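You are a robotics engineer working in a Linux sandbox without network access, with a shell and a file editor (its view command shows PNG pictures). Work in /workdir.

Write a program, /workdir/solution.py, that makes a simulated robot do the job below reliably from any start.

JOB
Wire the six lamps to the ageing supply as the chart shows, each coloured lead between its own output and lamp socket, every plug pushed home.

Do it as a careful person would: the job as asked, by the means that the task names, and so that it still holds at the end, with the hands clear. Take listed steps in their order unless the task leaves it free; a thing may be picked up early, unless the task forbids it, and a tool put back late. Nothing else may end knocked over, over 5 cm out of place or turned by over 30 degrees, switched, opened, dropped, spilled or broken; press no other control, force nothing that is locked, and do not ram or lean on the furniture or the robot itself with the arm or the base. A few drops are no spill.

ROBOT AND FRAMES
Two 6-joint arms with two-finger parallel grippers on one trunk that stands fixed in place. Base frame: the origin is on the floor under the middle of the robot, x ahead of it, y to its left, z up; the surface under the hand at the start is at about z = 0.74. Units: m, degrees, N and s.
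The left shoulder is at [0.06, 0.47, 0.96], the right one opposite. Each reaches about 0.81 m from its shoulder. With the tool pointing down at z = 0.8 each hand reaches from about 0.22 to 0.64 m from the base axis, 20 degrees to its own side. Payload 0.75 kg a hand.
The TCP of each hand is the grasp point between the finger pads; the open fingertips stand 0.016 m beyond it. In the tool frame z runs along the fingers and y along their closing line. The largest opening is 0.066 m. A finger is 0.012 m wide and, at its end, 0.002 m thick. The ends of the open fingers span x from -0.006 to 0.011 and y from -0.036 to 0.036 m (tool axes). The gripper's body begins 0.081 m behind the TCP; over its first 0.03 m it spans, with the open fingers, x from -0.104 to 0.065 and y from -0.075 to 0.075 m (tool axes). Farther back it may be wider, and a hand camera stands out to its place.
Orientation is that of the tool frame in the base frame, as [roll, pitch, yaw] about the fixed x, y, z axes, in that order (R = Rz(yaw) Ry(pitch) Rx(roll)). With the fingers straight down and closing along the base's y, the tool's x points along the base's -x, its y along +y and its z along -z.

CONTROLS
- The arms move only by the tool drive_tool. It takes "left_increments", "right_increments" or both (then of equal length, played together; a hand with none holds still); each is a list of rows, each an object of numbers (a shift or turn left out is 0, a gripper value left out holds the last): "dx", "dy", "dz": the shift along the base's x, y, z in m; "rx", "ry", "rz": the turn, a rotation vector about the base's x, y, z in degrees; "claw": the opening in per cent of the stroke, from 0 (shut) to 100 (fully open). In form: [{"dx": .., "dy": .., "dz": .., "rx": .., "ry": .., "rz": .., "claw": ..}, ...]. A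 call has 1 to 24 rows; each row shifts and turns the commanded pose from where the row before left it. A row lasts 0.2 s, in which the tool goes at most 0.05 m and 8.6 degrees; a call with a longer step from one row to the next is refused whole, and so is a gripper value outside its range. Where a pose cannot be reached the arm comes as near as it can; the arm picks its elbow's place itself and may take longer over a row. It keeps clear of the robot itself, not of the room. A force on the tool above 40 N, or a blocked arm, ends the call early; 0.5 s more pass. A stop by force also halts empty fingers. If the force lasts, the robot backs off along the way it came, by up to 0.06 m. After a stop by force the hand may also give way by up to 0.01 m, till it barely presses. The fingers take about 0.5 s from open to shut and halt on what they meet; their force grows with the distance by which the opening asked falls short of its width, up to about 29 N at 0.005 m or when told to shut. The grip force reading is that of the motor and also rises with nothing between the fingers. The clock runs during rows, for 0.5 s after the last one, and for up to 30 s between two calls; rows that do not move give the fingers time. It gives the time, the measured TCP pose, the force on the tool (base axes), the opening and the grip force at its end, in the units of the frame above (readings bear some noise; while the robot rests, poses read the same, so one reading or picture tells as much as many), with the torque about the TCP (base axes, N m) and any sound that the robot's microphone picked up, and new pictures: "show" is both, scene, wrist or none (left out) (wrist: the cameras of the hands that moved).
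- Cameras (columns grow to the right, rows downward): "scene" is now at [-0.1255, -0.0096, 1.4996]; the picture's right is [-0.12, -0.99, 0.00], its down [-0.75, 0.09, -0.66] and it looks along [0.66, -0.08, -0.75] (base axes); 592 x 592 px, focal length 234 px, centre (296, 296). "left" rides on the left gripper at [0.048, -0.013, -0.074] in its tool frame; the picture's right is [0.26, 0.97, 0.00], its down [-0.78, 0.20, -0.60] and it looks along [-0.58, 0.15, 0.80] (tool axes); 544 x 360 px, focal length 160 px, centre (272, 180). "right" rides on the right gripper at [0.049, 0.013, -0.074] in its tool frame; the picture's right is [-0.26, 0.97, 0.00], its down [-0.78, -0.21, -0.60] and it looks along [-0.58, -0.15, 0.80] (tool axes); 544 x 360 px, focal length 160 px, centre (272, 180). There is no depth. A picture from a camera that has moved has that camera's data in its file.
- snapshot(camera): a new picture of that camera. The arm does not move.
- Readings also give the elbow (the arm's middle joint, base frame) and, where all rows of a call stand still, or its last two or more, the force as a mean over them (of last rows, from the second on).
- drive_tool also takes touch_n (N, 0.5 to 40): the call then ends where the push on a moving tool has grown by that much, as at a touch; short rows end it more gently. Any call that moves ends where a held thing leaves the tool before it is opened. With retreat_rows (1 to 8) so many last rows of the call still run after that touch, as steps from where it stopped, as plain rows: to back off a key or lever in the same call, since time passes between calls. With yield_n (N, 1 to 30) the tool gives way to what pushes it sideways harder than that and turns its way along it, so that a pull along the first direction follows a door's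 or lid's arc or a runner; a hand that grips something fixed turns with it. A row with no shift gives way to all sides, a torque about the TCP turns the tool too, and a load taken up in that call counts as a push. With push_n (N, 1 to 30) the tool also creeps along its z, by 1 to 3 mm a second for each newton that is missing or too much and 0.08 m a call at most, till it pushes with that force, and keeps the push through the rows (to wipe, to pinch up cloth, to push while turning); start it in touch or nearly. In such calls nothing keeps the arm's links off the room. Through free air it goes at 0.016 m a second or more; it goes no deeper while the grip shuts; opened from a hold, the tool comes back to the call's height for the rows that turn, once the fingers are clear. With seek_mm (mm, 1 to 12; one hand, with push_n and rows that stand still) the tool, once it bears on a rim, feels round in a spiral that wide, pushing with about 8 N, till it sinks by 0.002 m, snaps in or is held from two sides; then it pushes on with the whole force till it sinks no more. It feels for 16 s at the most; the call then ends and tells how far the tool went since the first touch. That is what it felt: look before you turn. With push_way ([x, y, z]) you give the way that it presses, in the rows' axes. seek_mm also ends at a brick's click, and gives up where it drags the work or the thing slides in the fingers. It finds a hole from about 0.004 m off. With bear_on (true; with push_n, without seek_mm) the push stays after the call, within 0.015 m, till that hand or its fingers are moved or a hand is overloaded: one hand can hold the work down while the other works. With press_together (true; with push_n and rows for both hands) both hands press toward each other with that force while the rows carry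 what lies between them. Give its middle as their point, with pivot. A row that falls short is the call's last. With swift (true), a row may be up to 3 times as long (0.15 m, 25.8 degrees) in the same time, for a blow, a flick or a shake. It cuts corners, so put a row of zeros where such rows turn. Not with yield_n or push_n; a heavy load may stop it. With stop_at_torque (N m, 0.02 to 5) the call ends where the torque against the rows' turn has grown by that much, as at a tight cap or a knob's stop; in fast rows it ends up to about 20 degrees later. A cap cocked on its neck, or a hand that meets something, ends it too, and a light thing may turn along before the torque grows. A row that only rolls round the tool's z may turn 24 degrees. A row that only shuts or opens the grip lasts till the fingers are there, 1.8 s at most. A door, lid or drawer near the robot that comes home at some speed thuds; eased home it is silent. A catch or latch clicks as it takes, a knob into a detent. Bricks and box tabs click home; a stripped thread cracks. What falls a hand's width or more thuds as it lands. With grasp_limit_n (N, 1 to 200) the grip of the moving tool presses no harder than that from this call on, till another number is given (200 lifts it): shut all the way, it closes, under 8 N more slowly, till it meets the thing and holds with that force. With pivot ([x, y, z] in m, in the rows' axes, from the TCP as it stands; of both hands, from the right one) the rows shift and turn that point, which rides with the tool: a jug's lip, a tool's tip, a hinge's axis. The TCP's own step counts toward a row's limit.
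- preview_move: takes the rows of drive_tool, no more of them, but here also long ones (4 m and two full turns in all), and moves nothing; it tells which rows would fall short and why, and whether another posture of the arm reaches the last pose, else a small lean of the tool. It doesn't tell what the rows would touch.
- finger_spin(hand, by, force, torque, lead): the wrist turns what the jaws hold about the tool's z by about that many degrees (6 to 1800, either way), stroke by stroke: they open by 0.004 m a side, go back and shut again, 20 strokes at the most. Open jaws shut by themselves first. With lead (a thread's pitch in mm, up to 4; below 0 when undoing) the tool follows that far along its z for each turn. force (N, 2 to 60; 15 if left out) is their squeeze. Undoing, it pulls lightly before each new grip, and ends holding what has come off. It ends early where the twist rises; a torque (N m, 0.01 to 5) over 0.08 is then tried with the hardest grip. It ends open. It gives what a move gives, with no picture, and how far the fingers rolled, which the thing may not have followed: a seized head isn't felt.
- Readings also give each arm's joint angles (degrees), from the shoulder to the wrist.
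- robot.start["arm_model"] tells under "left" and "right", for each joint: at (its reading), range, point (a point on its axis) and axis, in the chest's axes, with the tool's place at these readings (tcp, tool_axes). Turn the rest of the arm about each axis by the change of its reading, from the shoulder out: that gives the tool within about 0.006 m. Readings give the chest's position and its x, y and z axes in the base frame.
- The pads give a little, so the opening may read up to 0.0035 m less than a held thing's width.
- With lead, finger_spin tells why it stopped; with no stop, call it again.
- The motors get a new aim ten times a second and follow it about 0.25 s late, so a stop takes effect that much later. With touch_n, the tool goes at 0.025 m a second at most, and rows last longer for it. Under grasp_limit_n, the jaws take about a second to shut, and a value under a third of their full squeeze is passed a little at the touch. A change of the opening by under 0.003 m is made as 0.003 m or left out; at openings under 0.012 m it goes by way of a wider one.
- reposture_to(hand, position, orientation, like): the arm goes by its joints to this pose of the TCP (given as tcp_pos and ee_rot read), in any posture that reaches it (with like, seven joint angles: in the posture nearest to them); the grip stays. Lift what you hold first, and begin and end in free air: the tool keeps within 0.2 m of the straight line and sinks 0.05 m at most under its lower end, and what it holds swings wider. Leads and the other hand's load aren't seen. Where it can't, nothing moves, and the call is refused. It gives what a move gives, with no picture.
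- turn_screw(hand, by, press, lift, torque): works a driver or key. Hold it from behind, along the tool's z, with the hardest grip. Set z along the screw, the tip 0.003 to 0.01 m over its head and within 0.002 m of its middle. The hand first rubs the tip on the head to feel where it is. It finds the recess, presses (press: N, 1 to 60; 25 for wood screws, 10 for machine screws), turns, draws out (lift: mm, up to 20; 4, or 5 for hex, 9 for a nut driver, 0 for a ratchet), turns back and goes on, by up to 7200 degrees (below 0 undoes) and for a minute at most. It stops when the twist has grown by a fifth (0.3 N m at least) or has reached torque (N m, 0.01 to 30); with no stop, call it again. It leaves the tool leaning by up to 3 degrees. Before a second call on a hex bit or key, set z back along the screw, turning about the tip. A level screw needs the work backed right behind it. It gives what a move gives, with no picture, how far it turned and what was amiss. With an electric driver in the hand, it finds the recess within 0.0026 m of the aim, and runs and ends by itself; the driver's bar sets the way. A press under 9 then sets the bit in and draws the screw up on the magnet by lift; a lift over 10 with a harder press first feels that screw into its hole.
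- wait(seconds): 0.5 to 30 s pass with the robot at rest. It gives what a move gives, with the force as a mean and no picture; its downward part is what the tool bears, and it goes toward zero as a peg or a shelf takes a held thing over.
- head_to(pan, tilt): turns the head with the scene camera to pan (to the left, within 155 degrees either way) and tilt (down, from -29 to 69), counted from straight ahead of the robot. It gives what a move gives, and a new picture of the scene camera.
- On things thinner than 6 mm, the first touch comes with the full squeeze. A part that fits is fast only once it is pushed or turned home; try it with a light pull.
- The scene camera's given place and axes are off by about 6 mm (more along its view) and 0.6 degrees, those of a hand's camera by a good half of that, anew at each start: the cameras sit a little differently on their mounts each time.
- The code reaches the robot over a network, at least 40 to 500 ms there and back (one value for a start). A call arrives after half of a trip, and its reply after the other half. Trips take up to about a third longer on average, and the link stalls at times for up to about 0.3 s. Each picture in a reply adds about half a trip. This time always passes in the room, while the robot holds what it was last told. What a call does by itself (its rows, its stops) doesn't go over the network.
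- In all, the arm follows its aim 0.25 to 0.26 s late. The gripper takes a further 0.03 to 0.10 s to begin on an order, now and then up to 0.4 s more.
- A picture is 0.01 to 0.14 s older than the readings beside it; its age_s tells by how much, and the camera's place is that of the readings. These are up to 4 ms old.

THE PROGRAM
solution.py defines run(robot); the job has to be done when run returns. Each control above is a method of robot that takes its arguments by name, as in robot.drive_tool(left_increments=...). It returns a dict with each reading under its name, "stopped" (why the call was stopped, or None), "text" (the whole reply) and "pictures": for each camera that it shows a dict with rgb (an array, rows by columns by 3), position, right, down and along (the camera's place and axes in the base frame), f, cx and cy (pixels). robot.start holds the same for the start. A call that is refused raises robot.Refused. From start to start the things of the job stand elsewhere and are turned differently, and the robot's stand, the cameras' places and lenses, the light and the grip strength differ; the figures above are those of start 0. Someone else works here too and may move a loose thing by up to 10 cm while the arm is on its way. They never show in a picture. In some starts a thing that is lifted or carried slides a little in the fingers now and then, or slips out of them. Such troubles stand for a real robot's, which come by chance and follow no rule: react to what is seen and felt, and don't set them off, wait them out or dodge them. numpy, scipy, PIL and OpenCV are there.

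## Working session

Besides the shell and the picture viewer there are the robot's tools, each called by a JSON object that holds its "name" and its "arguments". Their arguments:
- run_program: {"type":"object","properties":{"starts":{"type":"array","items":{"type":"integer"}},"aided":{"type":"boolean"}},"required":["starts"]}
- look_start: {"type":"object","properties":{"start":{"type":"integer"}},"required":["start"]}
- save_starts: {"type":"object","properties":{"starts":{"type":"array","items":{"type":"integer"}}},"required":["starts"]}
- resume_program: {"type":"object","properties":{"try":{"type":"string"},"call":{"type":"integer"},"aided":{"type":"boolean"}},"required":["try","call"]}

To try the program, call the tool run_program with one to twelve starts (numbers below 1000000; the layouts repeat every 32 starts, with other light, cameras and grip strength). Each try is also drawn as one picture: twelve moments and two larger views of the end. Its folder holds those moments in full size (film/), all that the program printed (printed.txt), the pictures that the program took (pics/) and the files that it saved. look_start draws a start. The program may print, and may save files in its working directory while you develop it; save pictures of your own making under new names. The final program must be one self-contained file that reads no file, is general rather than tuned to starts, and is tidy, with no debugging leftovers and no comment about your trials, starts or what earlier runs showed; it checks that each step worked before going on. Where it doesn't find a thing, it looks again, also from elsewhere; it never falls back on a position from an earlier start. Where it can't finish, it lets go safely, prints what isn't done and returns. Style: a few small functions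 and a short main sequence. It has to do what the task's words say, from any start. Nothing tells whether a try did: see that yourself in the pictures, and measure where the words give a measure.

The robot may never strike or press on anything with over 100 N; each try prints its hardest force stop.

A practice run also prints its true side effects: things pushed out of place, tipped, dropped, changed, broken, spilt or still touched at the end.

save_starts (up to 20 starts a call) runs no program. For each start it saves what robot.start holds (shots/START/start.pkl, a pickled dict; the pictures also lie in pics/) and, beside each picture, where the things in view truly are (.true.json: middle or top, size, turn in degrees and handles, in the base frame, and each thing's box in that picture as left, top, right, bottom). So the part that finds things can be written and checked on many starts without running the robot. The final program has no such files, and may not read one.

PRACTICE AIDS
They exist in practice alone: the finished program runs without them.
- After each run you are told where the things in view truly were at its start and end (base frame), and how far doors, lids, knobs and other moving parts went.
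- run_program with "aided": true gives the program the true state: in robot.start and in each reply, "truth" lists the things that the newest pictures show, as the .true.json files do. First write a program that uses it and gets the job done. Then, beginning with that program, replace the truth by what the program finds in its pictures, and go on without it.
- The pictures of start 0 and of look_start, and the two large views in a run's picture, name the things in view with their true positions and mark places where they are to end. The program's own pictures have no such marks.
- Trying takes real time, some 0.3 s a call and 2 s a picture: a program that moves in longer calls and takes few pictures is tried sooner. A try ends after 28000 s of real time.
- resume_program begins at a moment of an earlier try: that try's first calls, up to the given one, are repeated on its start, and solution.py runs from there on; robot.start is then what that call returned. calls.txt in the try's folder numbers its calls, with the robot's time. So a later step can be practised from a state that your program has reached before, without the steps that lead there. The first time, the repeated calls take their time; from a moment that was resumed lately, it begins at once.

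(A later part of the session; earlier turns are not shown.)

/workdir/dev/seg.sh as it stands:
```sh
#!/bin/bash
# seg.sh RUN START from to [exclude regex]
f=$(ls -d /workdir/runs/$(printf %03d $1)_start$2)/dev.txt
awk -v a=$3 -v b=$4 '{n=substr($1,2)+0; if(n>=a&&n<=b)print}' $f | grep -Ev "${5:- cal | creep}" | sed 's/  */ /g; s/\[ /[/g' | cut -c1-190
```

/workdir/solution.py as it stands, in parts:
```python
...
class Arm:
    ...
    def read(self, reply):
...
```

```bash
cd /workdir && sh dev/seg.sh 36 258 168 270 " cal | creep" | head -80
```

```text
[169] sight 0.83[-144. -527.5 5.9 -0.6 -0.8 -35.4]
[169] cover 0.0
[169] high False
[174] sunk [-0.06 0.06 -0.06] [1.3 -0.3 3.5]
[175] closed [-0.06 0.06 -0.06] 0.012 [-0.9 -1.2 2.3]
[177] held [1.3 0.2 0.2 -0.4 -1.2 0.7] 0.68 at [-141.8 -528.3 56.6 -0.1 -1.8 -35.3]
[179] held [2.2 0. 0.2 -0.1 -5.8 1.1] 0.66 at [-80.2 -78.9 51.2 -0.4 -4. 0.3]
[183] held [4.5 1.1 -1.2 -1.3 -6.5 3.8] 0.68 at [-29.3 -72. 38.6 9.7 -1.3 2.6]
[188] push 0 [-11.6 -75. 39.9 9.8 -1.2 2.6] [-11.2 -12.7 1.6] 
[189] push 0 [-9.1 -74.7 39.6 9.7 -1.1 2.6] [-10.7 -11.6 1.7] 
[190] push 0 [-7. -74.7 38.8 9.7 -1.1 2.6] [-11.2 -12.1 2.7] 
[191] push 0 [-5.5 -74. 38.6 9.7 -1. 2.6] [-10.3 -11.7 0.7] 
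[192] push 0 [-5.1 -74. 38.6 9.7 -1. 2.6] [-12.3 -12.5 1.9] 
[193] push 3 [-3.9 -74.2 38.6 9.7 -0.9 3. ] [-13.9 -11.2 3.1] 
[194] push 3 [-3.5 -74.1 38.6 9.7 -0.9 2.9] [-14.1 -10.2 2.1] 
[195] push 6 [-2.5 -74.2 38.8 9.4 -0.8 3. ] [-20.3 -12.4 2.3] 
[196] push 6 [-2.5 -74.2 38.8 9.4 -0.8 3. ] [-21.2 -13.1 4. ] 
[197] push 9 [-1.7 -74.4 38.6 9.5 -0.9 2.8] [-12.3 0.3 3.2] 
[198] push 12 [-1.3 -74.6 38.6 9.2 -0.9 3.1] [-20.2 -6.5 3.5] 
[199] push 15 [-0.8 -74.6 38.4 9.2 -1.1 3.2] [-16. 2.3 2.4] 
[200] pushed 15 [-0.7 -73.9 38.3 8.9 -1.2 3.5] [0.3 -1.2 1.3] 
[200] touch
[202] held [3.4 -0.3 -0.4 0.3 -6.4 0.9] 0.72 at [-66.2 -78.1 34.6 9.9 -0.6 0.5]
[206] held [3.3 0.3 -0.5 0. -5.7 1.8] 0.6 at [-30.2 -74.4 42. 10.5 0.6 0.7]
[212] push 0 [-10.4 -75. 40.2 10.2 0.6 0.7] [-11.8 -11.8 2.9] 
[213] push 0 [-8.5 -75.2 39.5 10.1 0.6 0.8] [-10.8 -11.5 1.9] 
[214] push 0 [-6.6 -74.9 39.7 10.1 0.6 0.7] [-11.7 -13.1 2.2] 
[215] push 0 [-6.3 -74.7 39.5 10. 0.9 0.5] [-15.1 -15.5 4.2] 
[216] push 3 [-4.8 -75. 39.7 9.7 0.9 0.7] [-13.2 -8.2 2.8] 
[217] push 3 [-3.8 -74.8 39.4 9.7 0.9 0.6] [-19.4 -15.7 4.2] 
[218] push 3 [-3.6 -74.8 39.4 9.7 0.9 0.5] [-20.9 -16.2 5.6] 
[219] push 6 [-2.9 -75. 39.7 9.9 1. 0.5] [-12.2 -3.9 6.1] 
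[220] push 9 [-2.8 -75.2 39.7 9.8 1. 0.7] [-25. -14.3 4.9] 
[221] push 12 [-1.9 -75.3 39.3 9.7 0.8 0.8] [-23.2 -7.4 5.9] 
[222] pushed 12 [-1.5 -74.7 39.2 9.3 0.7 1.1] [-1. -1.7 2.4] 
[222] touch
[224] held [2.8 -0.1 -0.1 0.2 -5.4 0.8] 0.67 at [-64.7 -78. 35.4 8.8 1. -0. ]
[228] held [4.1 0.9 -0.5 -0.6 -7.9 3.1] 0.73 at [-31.9 -73.3 40.6 9.8 -2.6 2.2]
[234] push 0 [-9.8 -75.1 41.5 9.8 -2.5 2.2] [-10.7 -12.6 1.5] 
[235] push 0 [-7. -74.9 40.2 9.8 -2.4 2.2] [-11.5 -11.5 2.6] 
[236] push 0 [-5.6 -74.4 40. 9.9 -2.3 2.4] [-12. -12.6 2.7] 
[237] push 0 [-5.1 -74.3 39.8 9.8 -2.2 2.2] [-13.1 -13.7 3.1] 
[238] push 3 [-3.6 -74.5 39.8 9.6 -2.2 2.4] [-9.4 -6.3 0.7] 
[239] push 3 [-3.5 -74.6 39.8 9.6 -2.3 2.2] [-8.7 -4.6 2.9] 
[240] push 6 [-2.7 -74.7 39.6 9.4 -2.3 2.7] [-20.2 -13. 2.5] 
[241] push 9 [-2.1 -74.7 39.8 9.3 -2.3 2.5] [-24.8 -14.8 2.6] 
[242] push 12 [-1.6 -74.7 39.8 9.3 -2.3 2.4] [-29.7 -15.3 4.5] 
[243] push 15 [-1. -75. 39.5 9.2 -2.3 2.6] [-28.7 -9.9 2.9] 
[244] pushed 15 [-0.6 -73.9 39.5 9.1 -2.5 2.7] [-3.1 -2.9 1.1] 
[244] touch
[246] held [3.4 -0.2 -0.6 0.3 -5.8 1.2] 0.68 at [-66.8 -77.1 35.5 9.4 0. 0.8]
[250] held [4.2 0.3 -1. -0.3 -7.4 2.5] 0.65 at [-29.8 -74.6 40.3 10. -1.7 1.4]
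[257] push 0 [-9. -75.5 38.4 10. -1.5 1.5] [-10.8 -11.9 1.1] 
[258] push 0 [-6.8 -74.4 39.4 10.1 -1.5 1.5] [-11.2 -12.2 2.6] 
[259] push 0 [-5.9 -74.8 39.2 10. -1.4 1.4] [-11.7 -12.3 2.4] 
[260] push 3 [-3.7 -75.2 39.2 9.9 -1.4 1.5] [-14. -10.8 2.1] 
[261] push 3 [-3. -75.2 39.2 9.7 -1.4 1.4] [-16.5 -14.2 4.1] 
[262] push 6 [-2.1 -75.1 39.2 9.8 -1.6 1.3] [-12.5 -4.8 5.2] 
[263] push 9 [-1.6 -75.2 39.1 9.5 -1.5 1.5] [-19.5 -8.5 6.2] 
[264] push 12 [-1.2 -75.3 39.2 9.4 -1.5 1.6] [-25.5 -10.9 4.5] 
[265] push 15 [-0.5 -75.5 38.9 9.3 -1.6 1.7] [-34.8 -17.2 6.1] 
[266] pushed 15 [-0.9 -74.7 39. 9.1 -1.5 1.5] [-16.5 -16.5 -0.1] 
[266] touch
[267] lay down [-0.1 -0.24 0. ] False
```

```bash
cd /workdir && sh dev/seg.sh 36 273 380 450 " cal | creep" | head -60
```

```text
[380] found red 0.98[-128 -112 -82] 0.52[-90 217 90] 0.52[-32 338 52] 0.50[-74 280 75]
[380] ===== red 1 3 0
[380] pick left (0, 34, 0) True [-128.3 -112.9 6.5 0. 0. -82.5]
[383] sight 0.89[-132.8 -116.3 6.4 -3.8 -5.7 -90.9]
[383] cover 0.0
[383] pick left (0, 27, 10) True [-132.8 -116.3 6.4 -3.8 -5.7 -90.9]
[386] sight 0.92[-133. -115.5 6.7 -5.2 -9.6 -90.8]
[386] cover 0.0
[388] sight 0.89[-132.6 -115.9 6.9 -5. -8.1 -91.1]
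[388] cover 0.0
[388] high True
[393] sunk [1.61 -0.33 -0.54] [-10.1 14.1 4. ]
[394] TROUBLE stopped in row 1 (left hand): the force on the tool passed its limit at 40 N (the readings are from after the stop); the commanded pose is now the measured one
[399] found red 0.95[-110 -106 -82] 0.51[-26 341 45] 0.47[-130 95 90] 0.47[-97 248 97]
[399] ===== red 1 4 1
[404] tug left [-120.1 -49.5 2.5 0. 0. -78.1] (0, 27, 0) 87 103 [-105.45 -117.33 2.5 ]
[407] cable 0 0.3121601939201355
[409] cable 0 0.42622077465057373
[418] sunk [0.38 -0.68 -0.27] [-9.3 10.7 4. ]
[419] closed [0.38 -0.68 -0.27] 0.0031 [-8.8 10.7 5.5]
[419] tug by [-79.95 40. 0. ]
[420] clutch 0.004
[421] tugged 0.004
[425] found red 0.98[-173 -66 -67] 0.50[-61 317 -150] 0.49[-188 120 -165] 0.45[-207 64 97]
[425] ===== red 1 5 0
[425] pick left (0, 27, 0) True [-173. -66. 6.5 0. 0. -67.5]
[428] sight 0.88[-175.3 -67.2 6.4 -0.6 -5. -69.8]
[428] cover 0.0
[430] sight 0.88[-176.2 -66.2 7. -0.8 -5.1 -69.8]
[430] cover 0.0
[430] high True
[435] sunk [0.32 -0.17 -0.32] [0.1 0.3 3.5]
[436] closed [0.32 -0.17 -0.32] 0.0124 [-1.2 2.6 5. ]
[438] held [3.3 -0.4 -3.2 0.1 -2.4 -0.4] 0.68 at [-181. -51. 52.8 -1.3 -2.4 -69.9]
[439] TROUBLE stopped in row 8 (left hand): the held thing left the tool; the commanded pose is now the measured one
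[443] found red 0.69[-124 19 -30] 0.53[-63 315 -150] 0.48[-216 150 82] 0.47[-216 83 142]
[443] ===== red 1 6 1
[448] tug left [-165.2 41.9 2.5 0. 0. -38.8] (0, 27, 0) 91 103 [-120.66 14.08 2.5 ]
```

```bash
cd /workdir && cat final.sh && ./final.sh && wc -l solution.py && awk 'length>120{print FILENAME": "FNR}' solution.py; grep -n "say(\|note(\|#DEV\|truth\|open(" solution.py; python3 - <<'EOF'
import ast,re,collections
src=open('/workdir/solution.py').read(); t=ast.parse(src)
names=collections.Counter(n.id for n in ast.walk(t) if isinstance(n,ast.Name) and isinstance(n.ctx,ast.Load))
attrs=collections.Counter(n.attr for n in ast.walk(t) if isinstance(n,ast.Attribute) and isinstance(n.ctx,ast.Load))
for n in t.body:
    if isinstance(n,(ast.FunctionDef,ast.ClassDef)) and not names[n.name]: print('unused def',n.name)
    if isinstance(n,ast.Assign):
        for x in ast.walk(n.targets[0]):
            if isinstance(x,ast.Name) and not names[x.id]: print('unused const',x.id)
    if isinstance(n,(ast.Import,ast.ImportFrom)):
        for a in n.names:
            if not names[(a.asname or a.name)]: print('unused import',a.name)
for f in ast.walk(t):
    if isinstance(f,ast.FunctionDef):
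        loads={n.id for n in ast.walk(f) if isinstance(n,ast.Name) and isinstance(n.ctx,ast.Load)}
        st={n.id for n in ast.walk(f) if isinstance(n,ast.Name) and isinstance(n.ctx,ast.Store)}|{a.arg for a in f.args.args}
        for s in st-loads-{'_','self'}: print('unused local',f.name,s)
    if isinstance(f,ast.ClassDef):
        for m in f.body:
            if isinstance(m,ast.FunctionDef) and not attrs[m.name] and m.name!='__init__': print('unused method',m.name)
print(sorted(((f.end_lineno-f.lineno+1,f.name) for f in ast.walk(t) if isinstance(f,ast.FunctionDef)),reverse=True)[:8])
EOF
```

```text
#!/bin/bash
# tidy build: no logging
cd /workdir; cat src/*.py | grep -v '#DEV' > solution.py; python3 -c "import ast;ast.parse(open('solution.py').read())"
1660 solution.py
unused def run
[(28, 'front_edges'), (27, 'trace_lead'), (27, 'fit_mount'), (26, 'advance'), (25, 'tug'), (25, 'plug_in'), (25, 'check_socket'), (24, 'search_plugs')]
```

```bash
cd /workdir && cat src/20_view.py src/25_plug.py src/27_chart.py | grep -v "#DEV"
```

```text
# ---------------------------------------------------------------- pictures

class View:
    """A picture and the pose of its camera."""

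    def __init__(self, picture, pose=None):
        self.rgb = picture["rgb"].astype(np.float32)
        self.focal = picture["f"]
        self.centre = np.array([picture["cx"], picture["cy"]])
        axes = np.array([picture["right"], picture["down"], picture["along"]]).T
        self.stated = frame(picture["position"], Rotation.from_matrix(axes).as_matrix())
        self.pose = self.stated if pose is None else pose
        self.hidden = np.zeros(self.rgb.shape[:2], np.float32)

    def project(self, points, pose=None):
        pose = self.pose if pose is None else pose
        local = (points - pose[:3, 3]) @ pose[:3, :3]
        return self.centre + self.focal * local[..., :2] / np.maximum(local[..., 2:], 0.005)

    def clear(self, pixels):
        """Which pixels lie in the picture and beside the fingers."""
        return sample(self.hidden, pixels[None], outside=1)[0] < 0.01


def sample(image, pixels, outside=0, how=cv2.INTER_LINEAR):
    maps = np.clip(pixels - 0.5, -100, 2000).astype(np.float32)
    return cv2.remap(image, maps[..., 0], maps[..., 1], how, borderValue=(outside,) * 3)


def edge_normals(view, points, outward):
    """Pixels of edge points and the edges' normals there; outward is (tangent, side)."""
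    pixels = view.project(points)
    tangent = unit(view.project(points + 1e-4 * outward[0]) - pixels)
    normal = tangent[:, ::-1] * [-1, 1]
    side = view.project(points + 1e-4 * outward[1]) - pixels
    return pixels, normal * np.sign((normal * side).sum(1))[:, None]


def find_edges(image, pixels, normals, reach, kind="rise"):
    """Search along the normals for a "rise" in brightness, for any "change", or for a dark "line".

    Returns the pixels found and the strength there, 0 where there is no peak."""
    steps = np.arange(-reach - 3, reach + 3.01, 0.25)
    path = pixels[:, None] + normals[:, None] * steps[:, None]
    beside = normals[:, None, ::-1] * [-0.8, 0.8]
    profile = sum(sample(image, path + k * beside, how=cv2.INTER_CUBIC) for k in (-1, 0, 1)) / 3
    if kind == "line":
        response = 24 * gaussian_filter1d(profile, 3.5, axis=1, order=2)
    else:
        response = 4 * gaussian_filter1d(profile, 2.5, axis=1, order=1)
    if kind == "change":
        response = np.abs(response)
    left, mid, right = response[:, 11:-13], response[:, 12:-12], response[:, 13:-11]
    steps = steps[12:-12]
    peaks = np.where((mid > left) & (mid >= right), mid, 0)
    best = (peaks * np.exp(-0.5 * (steps / reach) ** 2)).argmax(1)
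    at = np.arange(len(pixels)), best
    bend = np.minimum(left[at] - 2 * mid[at] + right[at], -1e-6)
    offset = steps[best] + 0.125 * np.clip((left[at] - right[at]) / bend, -1, 1)
    return pixels + normals * offset[:, None], peaks[at]


def robust_step(misses, slope, offset, covariance, scale, noise=0.5):
    """Least squares on pixel misses with outliers damped and a prior centred on -offset."""
    prior = np.linalg.inv(covariance)
    step = np.zeros(len(prior))
    for _ in range(8):
        weight = 1 / (1 + ((misses + slope @ step) / scale) ** 2) ** 2 / noise ** 2
        information = slope.T @ (slope * weight[:, None]) + prior
        step = -np.linalg.solve(information, slope.T @ (weight * misses) + prior @ offset)
    return step, np.linalg.inv(information)


# ---------------------------------------------------------------- the station's front

def front_edges():
    """Edge points on the front: place, way towards the brighter side, and whether on a ring."""
    rows = []

    def line(a, b, bright, count, x=0.0):
        for t in (np.arange(count) + 0.5) / count:
            rows.append((x, *(np.array(a) * (1 - t) + np.array(b) * t), 0, *bright, 0))

    def label(y0, y1, z0, z1, inward, count):
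        line((y0 + 3, z0), (y1 - 3, z0), (0, inward), count, -0.4)
        line((y0 + 3, z1), (y1 - 3, z1), (0, -inward), count, -0.4)
        line((y0, z0 + 3), (y0, z1 - 3), (inward, 0), 4, -0.4)
        line((y1, z0 + 3), (y1, z1 - 3), (-inward, 0), 4, -0.4)

    for name, y in SOCKET_Y.items():
        for angle in np.arange(20) * np.pi / 10:
            c, s = np.cos(angle), np.sin(angle)
            rows.append((0, y / MM + 9.3 * c, SOCKET_Z / MM + 9.3 * s, 0, c, s, 1))
        if name.isalpha():
            label(y / MM - 13.35, y / MM + 13.35, 55.75, 82.45, 1, 4)
    label(-29.5, 139.6, 84.85, 97.5, -1, 24)
    label(-129.45, -80.6, 84.5, 97.7, -1, 6)
    line((-158, 3), (158, 3), (0, 1), 40)
    for side in (1, -1):
        line((185 * side, 1.9), (456 * side, 1.9), (0, -1), 32)
        line((461.2 * side, 10), (461.2 * side, 82), (side, 0), 8)
    rows = np.array(rows)
    return rows[:, :3] * MM, rows[:, 3:6], rows[:, 6] > 0


FRONT_POINTS, FRONT_SIDES, FRONT_RINGS = front_edges()


def fit_front(view, covariance, centre, reaches, use=True):
    """Refine view.pose on the front's edges. Returns its covariance, and for each
    edge point whether it should show and whether it was found."""
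    tangents = np.cross(FRONT_SIDES, [1, 0, 0])
    for reach in reaches:
        pixels, normals = edge_normals(view, FRONT_POINTS, (tangents, FRONT_SIDES))
        steps, rises = find_edges(view.rgb[..., 0].copy(), pixels, normals, reach)
        lines, depths = find_edges(view.rgb[..., 2].copy(), pixels, normals, reach, "line")
        found = np.where(FRONT_RINGS[:, None], lines, steps)
        shows = use & view.clear(pixels + 2 * normals) & view.clear(pixels - 2 * normals)
        seen = shows & (np.where(FRONT_RINGS, depths, rises) > 5)

        def misses(step):
            return ((view.project(FRONT_POINTS, nudged(view.pose, step)) - found) * normals).sum(1)

        step, left = robust_step(misses(np.zeros(6))[seen], slopes(misses, 6)[seen],
                                 gap(centre, view.pose), covariance, reach / 3, noise=1.0)
        view.pose = nudged(view.pose, step)
    return left, shows, seen & (np.abs(misses(np.zeros(6))) < 0.7)


def find_rings(view):
    """Pixels of the socket rings, and whether each lies on a blue rack."""
    y, z = np.meshgrid(np.arange(-0.54, 0.54, MM), np.arange(-0.03, 0.11, MM))
    pixels = view.project(np.stack([0 * y, y, z], -1))
    front = sample(view.rgb, pixels, how=cv2.INTER_CUBIC)
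    r = np.hypot(*np.mgrid[-13:14, -13:14]).astype(np.float32)
    score = np.max([cv2.matchTemplate(
        front[..., 2], -np.maximum(np.exp(-(r - size) ** 2 / 4), 1.3 * np.exp(-r ** 2 / 11.5)),
        cv2.TM_CCOEFF_NORMED) for size in (8.3, 9.3, 10.4)], 0)
    peaks = tuple(np.argwhere((score > 0.55) & (score == cv2.dilate(score, np.ones((21, 21))))).T + 13)
    colour = cv2.blur(front, (21, 21))[peaks]
    return pixels[peaks], colour[:, 2] > 1.35 * colour[:, 0]


def match_rings(view, covariance):
    """Set view.pose roughly by the pairing of rings with sockets that explains most of them."""
    rings, blue = find_rings(view)
    sockets = np.array([(0, y, SOCKET_Z) for y in SOCKET_Y.values()])
    pixels = view.project(sockets)
    slope = slopes(lambda step: view.project(sockets, nudged(view.pose, step)), 6)
    prior = np.linalg.inv(covariance)
    pairs = [(i, k) for i in range(len(rings)) for k in range(12)
             if blue[i] == (k > 5) and np.linalg.norm(rings[i] - pixels[k]) < 80]
    best = (0, np.zeros(6))
    for chosen in itertools.combinations(pairs, 2):
        if chosen[0][0] == chosen[1][0] or chosen[0][1] == chosen[1][1]:
            continue
        for within in (12, 6, 4):
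            a = np.vstack([slope[k] for _, k in chosen])
            b = np.concatenate([rings[i] - pixels[k] for i, k in chosen])
            step = np.linalg.solve(a.T @ a + prior, a.T @ b)
            moved = pixels + slope @ step
            chosen = [(i, k) for i, k in pairs if np.linalg.norm(rings[i] - moved[k]) < within] or chosen
        best = max(best, (len(chosen) - 0.1 * step @ prior @ step, step), key=lambda b: b[0])
    view.pose = nudged(view.pose, best[1])


def locate_station(view):
    """The station's pose in the base frame; sets the scene view's pose in its frame."""
    red, _, blue = np.moveaxis(cv2.GaussianBlur(view.rgb, (0, 0), 0.8), -1, 0)
    blueness = np.clip((blue - red) / (blue + red + 10) * 5 - 0.5, 0, 1)
    rack = np.linspace(0.19, 0.45, 12)
    probes = [(0, side * y, z, weight) for side in (1, -1) for y, z, weight in
              [(y, 0.01, 1) for y in rack] + [(y, -0.012, -1) for y in rack] +
              [(y, z, w) for y, w in ((0.155, -1), (0.19, 1), (0.45, 1), (0.475, -1)) for z in (0.02, 0.04, 0.06)]]
    probes = np.array(probes)
    x, y = (a.ravel() for a in np.meshgrid(np.arange(0.4, 0.72, 0.005), np.arange(-0.25, 0.25, 0.005)))
    places = np.c_[x, y, 0 * x + BENCH_Z]
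    options = []
    for yaw in np.arange(-12, 12.1, 1.0):
        points = places[:, None] + apply(turned("z", yaw), probes[:, :3])
        score = sample(blueness, view.project(points, view.stated)) @ probes[:, 3]
        options.append((score.max() - 0.05 * abs(yaw), tuple(places[score.argmax()]), yaw))
    score, place, yaw = max(options)
    if score < 15:
        raise Trouble("the lamp racks were not found")
    station = frame(place) @ turned("z", yaw)
    view.pose = np.linalg.inv(station) @ view.stated
    fit_front(view, spread((15, 15, 5), (0.6, 0.6, 1.5)), view.pose,
              (2, 2, 1.5, 1.5, 1), ~FRONT_RINGS)
    return station


# ---------------------------------------------------------------- plugs

HUES = {"red": 0, "orange": 23.5, "yellow": 48, "green": 136, "blue": -147, "white": None}
PIN = 10 * MM
LYING_Z = 6.5 * MM
PLUG_WIDTHS = (10 * MM, 18.5 * MM)  # openings that can mean a held plug
PLUG_PARTS = [  # body and cone; the pin starts at the origin and runs along x
    MM * np.array([(x, u * a, v * b)
                   for x, half, cut in ((0, 4.65, 1.2), (-1.75, 6.4, 2), (-25.4, 6.4, 2), (-27.2, 4.65, 1.2))
                   for u in (1, -1) for v in (1, -1) for a, b in ((half, half - cut), (half - cut, half))]),
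    MM * np.array([(x, r * np.cos(a), r * np.sin(a)) for x, r in ((-27.2, 4.9), (-37.1, 3))
                   for a in (np.arange(8) + 0.5) * np.pi / 4])]
PLUG_PROBES = np.array(  # along the plug, across the line of sight (mm), weight
    [(x, y, 1 / 9) for x in (-5, -13, -21) for y in (-3.5, 0, 3.5)] + [(x, 0, 0.1) for x in (-32, -41, -48)] +
    [(x, y, -1 / 10) for x in (-5, -13, -21) for y in (-12, 12)] + [(-43, y, -0.15) for y in (-8, 8)] +
    [(x, y, -0.15) for x, y in ((11, -4), (11, 4), (16, 0), (21, 0))])


@functools.lru_cache(maxsize=32)
def colourness(view, colour, strict=False):
    """How strongly each pixel has a lead's colour: about 1 on a plug and 0 on the bench."""
    x, y = np.meshgrid(np.arange(-0.26, 0, 0.005), np.arange(-0.55, 0.55, 0.005))
    bench = sample(view.rgb, view.project(np.stack([x, y, 0 * x], -1))).reshape(-1, 3)
    bench = bench[bench.min(1) > 60]
    rgb = view.rgb / (np.median(bench, 0) if len(bench) > 20 else 130)
    red, green, blue = np.moveaxis(rgb, -1, 0)
    chroma = red - (green + blue) / 2 + 0.866j * (green - blue)
    if HUES[colour] is None:
        amount = (rgb.mean(-1) - 1.05) / 0.6 - np.abs(chroma)
    else:
        chroma = chroma * np.exp(-1j * np.radians(HUES[colour])) / (0.7 if colour == "green" else 1)
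        width = np.radians(13 if 0 <= HUES[colour] < 60 else 30)
        amount = chroma.real * (np.exp(-(np.angle(chroma) / width) ** 4) if strict else 1)
    return (np.clip(amount, 0, 1) if strict else amount).astype(np.float32)


def lying(x, y, heading):
    return frame((x, y, LYING_Z)) @ turned("z", heading)


def heading_of(plug):
    return np.degrees(np.arctan2(plug[1, 0], plug[0, 0]))


def pitch_of(plug):
    return -np.degrees(np.arcsin(plug[2, 0]))


def middle_of(plug):
    return apply(plug, (-13 * MM, 0, 0))


def search_plugs(view, colour, count=4):
    """Likely poses of plugs that lie on the bench, each with a score, the best first."""
    amount = colourness(view, colour, strict=True) * (1 - view.hidden)
    x, y = np.meshgrid(np.arange(-0.31, -0.004, 2 * MM), np.arange(-0.62, 0.62, 2 * MM))
    places = np.stack([x, y, 0 * x + LYING_Z], -1)
    thick = cv2.blur(sample(amount, view.project(places)), (5, 5))
    places = places[thick > max(0.3, np.sort(thick.ravel())[-3000])]
    if not len(places):
        return []
    scores, headings = [], np.arange(-180, 180, 7.5)
    for heading in headings:
        axis = turned("z", heading)[:3, 0]
        across = unit(np.cross(places - view.pose[:3, 3], axis))
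        probes = places[:, None] + MM * ((PLUG_PROBES[:, :1] + 13) * axis + PLUG_PROBES[:, 1:2] * across[:, None])
        scores.append(sample(amount, view.project(probes)) @ PLUG_PROBES[:, 2])
    best, headings = np.max(scores, 0), headings[np.argmax(scores, 0)]
    found = []
    while len(found) < count and best.max() > 0.3:
        k = best.argmax()
        plug = lying(*places[k, :2], headings[k]) @ frame((13 * MM, 0, 0))
        found.append((best[k], plug))
        along, beside, _ = apply(np.linalg.inv(plug), places).T
        best[(np.abs(along + 20 * MM) < 30 * MM) & (np.abs(beside) < 11 * MM)] = 0
    return found


def plug_outline(view, plug):
    """Points on a plug's outline, in its own frame, and the inward normals in the picture."""
    corners = [view.project(apply(plug, part)).astype(np.float32) for part in PLUG_PARTS]
    hulls = [cv2.convexHull(pixels, returnPoints=False)[:, 0] for pixels in corners]
    points, normals = [np.zeros((0, 3))], [np.zeros((0, 2))]
    for k, (part, pixels, hull) in enumerate(zip(PLUG_PARTS, corners, hulls)):
        other = corners[1 - k][hulls[1 - k]]
        for a, b in zip(hull, np.roll(hull, -1)):
            edge = pixels[b] - pixels[a]
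            normal = unit(edge[::-1] * [1, -1])
            count = min(round(np.linalg.norm(edge) / 1.5), 40)
            for t in (np.arange(count) + 0.5) / max(count, 1):
                if cv2.pointPolygonTest(other, (pixels[a] + t * edge).tolist(), True) < -1.5:
                    points.append([part[a] + t * (part[b] - part[a])])
                    normals.append([normal * np.sign(normal @ (pixels.mean(0) - pixels[a]))])
    return np.vstack(points), np.vstack(normals)


def fit_plug(view, colour, plug, covariance, reaches=(4, 3, 2, 1.5)):
    """Refine a plug's pose on its outline; the covariance is in the plug's own axes.

    Returns the pose and the share of the visible outline that was found."""
    amount, start = 100 * colourness(view, colour), plug
    kind = "change" if colour == "white" and plug[2, 3] > 0.02 else "rise"
    glow = 0.5 if colour == "white" else 0.25  # pixels by which blur widens a bright thing
    for reach in reaches:
        points, normals = plug_outline(view, plug)
        pixels = view.project(apply(plug, points))
        shows = view.clear(pixels - 2 * normals) & view.clear(pixels) if len(points) else np.zeros(0, bool)
        if shows.sum() < 15:
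            return plug, 0.0
        found, rises = find_edges(amount, pixels, normals, reach, kind)
        seen = shows & (rises > 8)

        def misses(step):
            return ((view.project(apply(plug @ nudged(np.eye(4), step), points)) - found) * normals).sum(1) - glow

        step, _ = robust_step(misses(np.zeros(6))[seen], slopes(misses, 6)[seen],
                              gap(np.eye(4), np.linalg.inv(start) @ plug), covariance, reach / 2.5)
        plug = plug @ nudged(np.eye(4), step)
    share = (seen & (np.abs(misses(np.zeros(6))) < 0.8)).sum() / shows.sum()
    return plug, share


# ---------------------------------------------------------------- the chart

CHART_PLANE = frame((0.15, 0, 0.08)) @ turned("y", 25)
CHART_ROWS = 90 + 37 * np.arange(6)  # middles of the rows, in mm below the top of the template


def flat_chart(view):
    """The chart seen square on at a millimetre a pixel, found by its heading and its colour bars."""
    template = np.zeros((300, 440), np.float32)
    template[10:46, 18:422] = 1
    for row in CHART_ROWS:
        template[row - 10:row + 10, 108:332] = 1
    options = []
    for scale in np.arange(0.88, 1.13, 0.02):
        y, z = np.meshgrid(np.arange(320, -320, -1) * scale * MM, np.arange(380, -90, -1) * scale * MM)
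        flat = sample(view.rgb, view.project(apply(CHART_PLANE, np.stack([0 * y, y, z], -1))), how=cv2.INTER_CUBIC)
        match = cv2.matchTemplate(np.ptp(flat, axis=-1), template, cv2.TM_CCOEFF_NORMED)
        _, score, _, (left, top) = cv2.minMaxLoc(match)
        options.append((score, flat[top:top + 300, left:left + 440]))
    score, flat = max(options, key=lambda option: option[0])
    if score < 0.5:
        raise Trouble("the chart was not found")
    return flat


def glyph_likeness(patch, glyph):
    """How well a patch of the chart shows this letter or digit."""
    drawn = cv2.putText(np.zeros((110, 110), np.uint8), glyph, (15, 95), cv2.FONT_HERSHEY_SIMPLEX, 3.6, 255, 11)
    left, top, width, height = cv2.boundingRect(drawn)
    scores = []
    for wide, high in itertools.product((0.29, 0.32, 0.35), (24, 26, 28)):
        size = round(width * wide), high
        template = cv2.resize(drawn[top:top + height, left:left + width], size, interpolation=cv2.INTER_AREA)
        template = np.pad(template, (((34 - high) // 2,) * 2, ((36 - size[0]) // 2,) * 2))
        template = cv2.GaussianBlur(template, (0, 0), 1.8)
        scores.append(cv2.matchTemplate(-patch.mean(-1), template.astype(np.float32), cv2.TM_CCOEFF_NORMED).max())
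    return max(scores)


def bar_likeness(patch, colour):
    """How well a patch of the chart shows a bar of this colour."""
    red, green, blue = np.median(patch[18:30, np.r_[115:165, 275:325]], (0, 1)) / np.median(patch[:, 30:50], (0, 1))
    chroma = red - (green + blue) / 2 + 0.866j * (green - blue)
    if HUES[colour] is None:
        return 1 - 2 * abs(chroma)
    return np.exp(-(np.angle(chroma * np.exp(-1j * np.radians(HUES[colour]))) / 0.5) ** 2) * min(4 * abs(chroma), 1)


def read_chart(view):
    """For each colour its output and its lamp."""
    flat = flat_chart(view)
    rows = [flat[row - 24:row + 24] for row in CHART_ROWS]
    columns = []
    for likeness, span, names in ((bar_likeness, np.s_[:], list(HUES)), (glyph_likeness, np.s_[46:98], "123456"),
                                  (glyph_likeness, np.s_[341:393], "ABCDEF")):
        scores = np.array([[likeness(row[:, span], name) for name in names] for row in rows])
        chosen = linear_sum_assignment(scores, maximize=True)
        if scores[chosen].min() < 0.5:
            raise Trouble("the chart could not be read")
        columns.append([names[k] for k in chosen[1]])
    return {colour: output + lamp for colour, output, lamp in zip(*columns)}
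```

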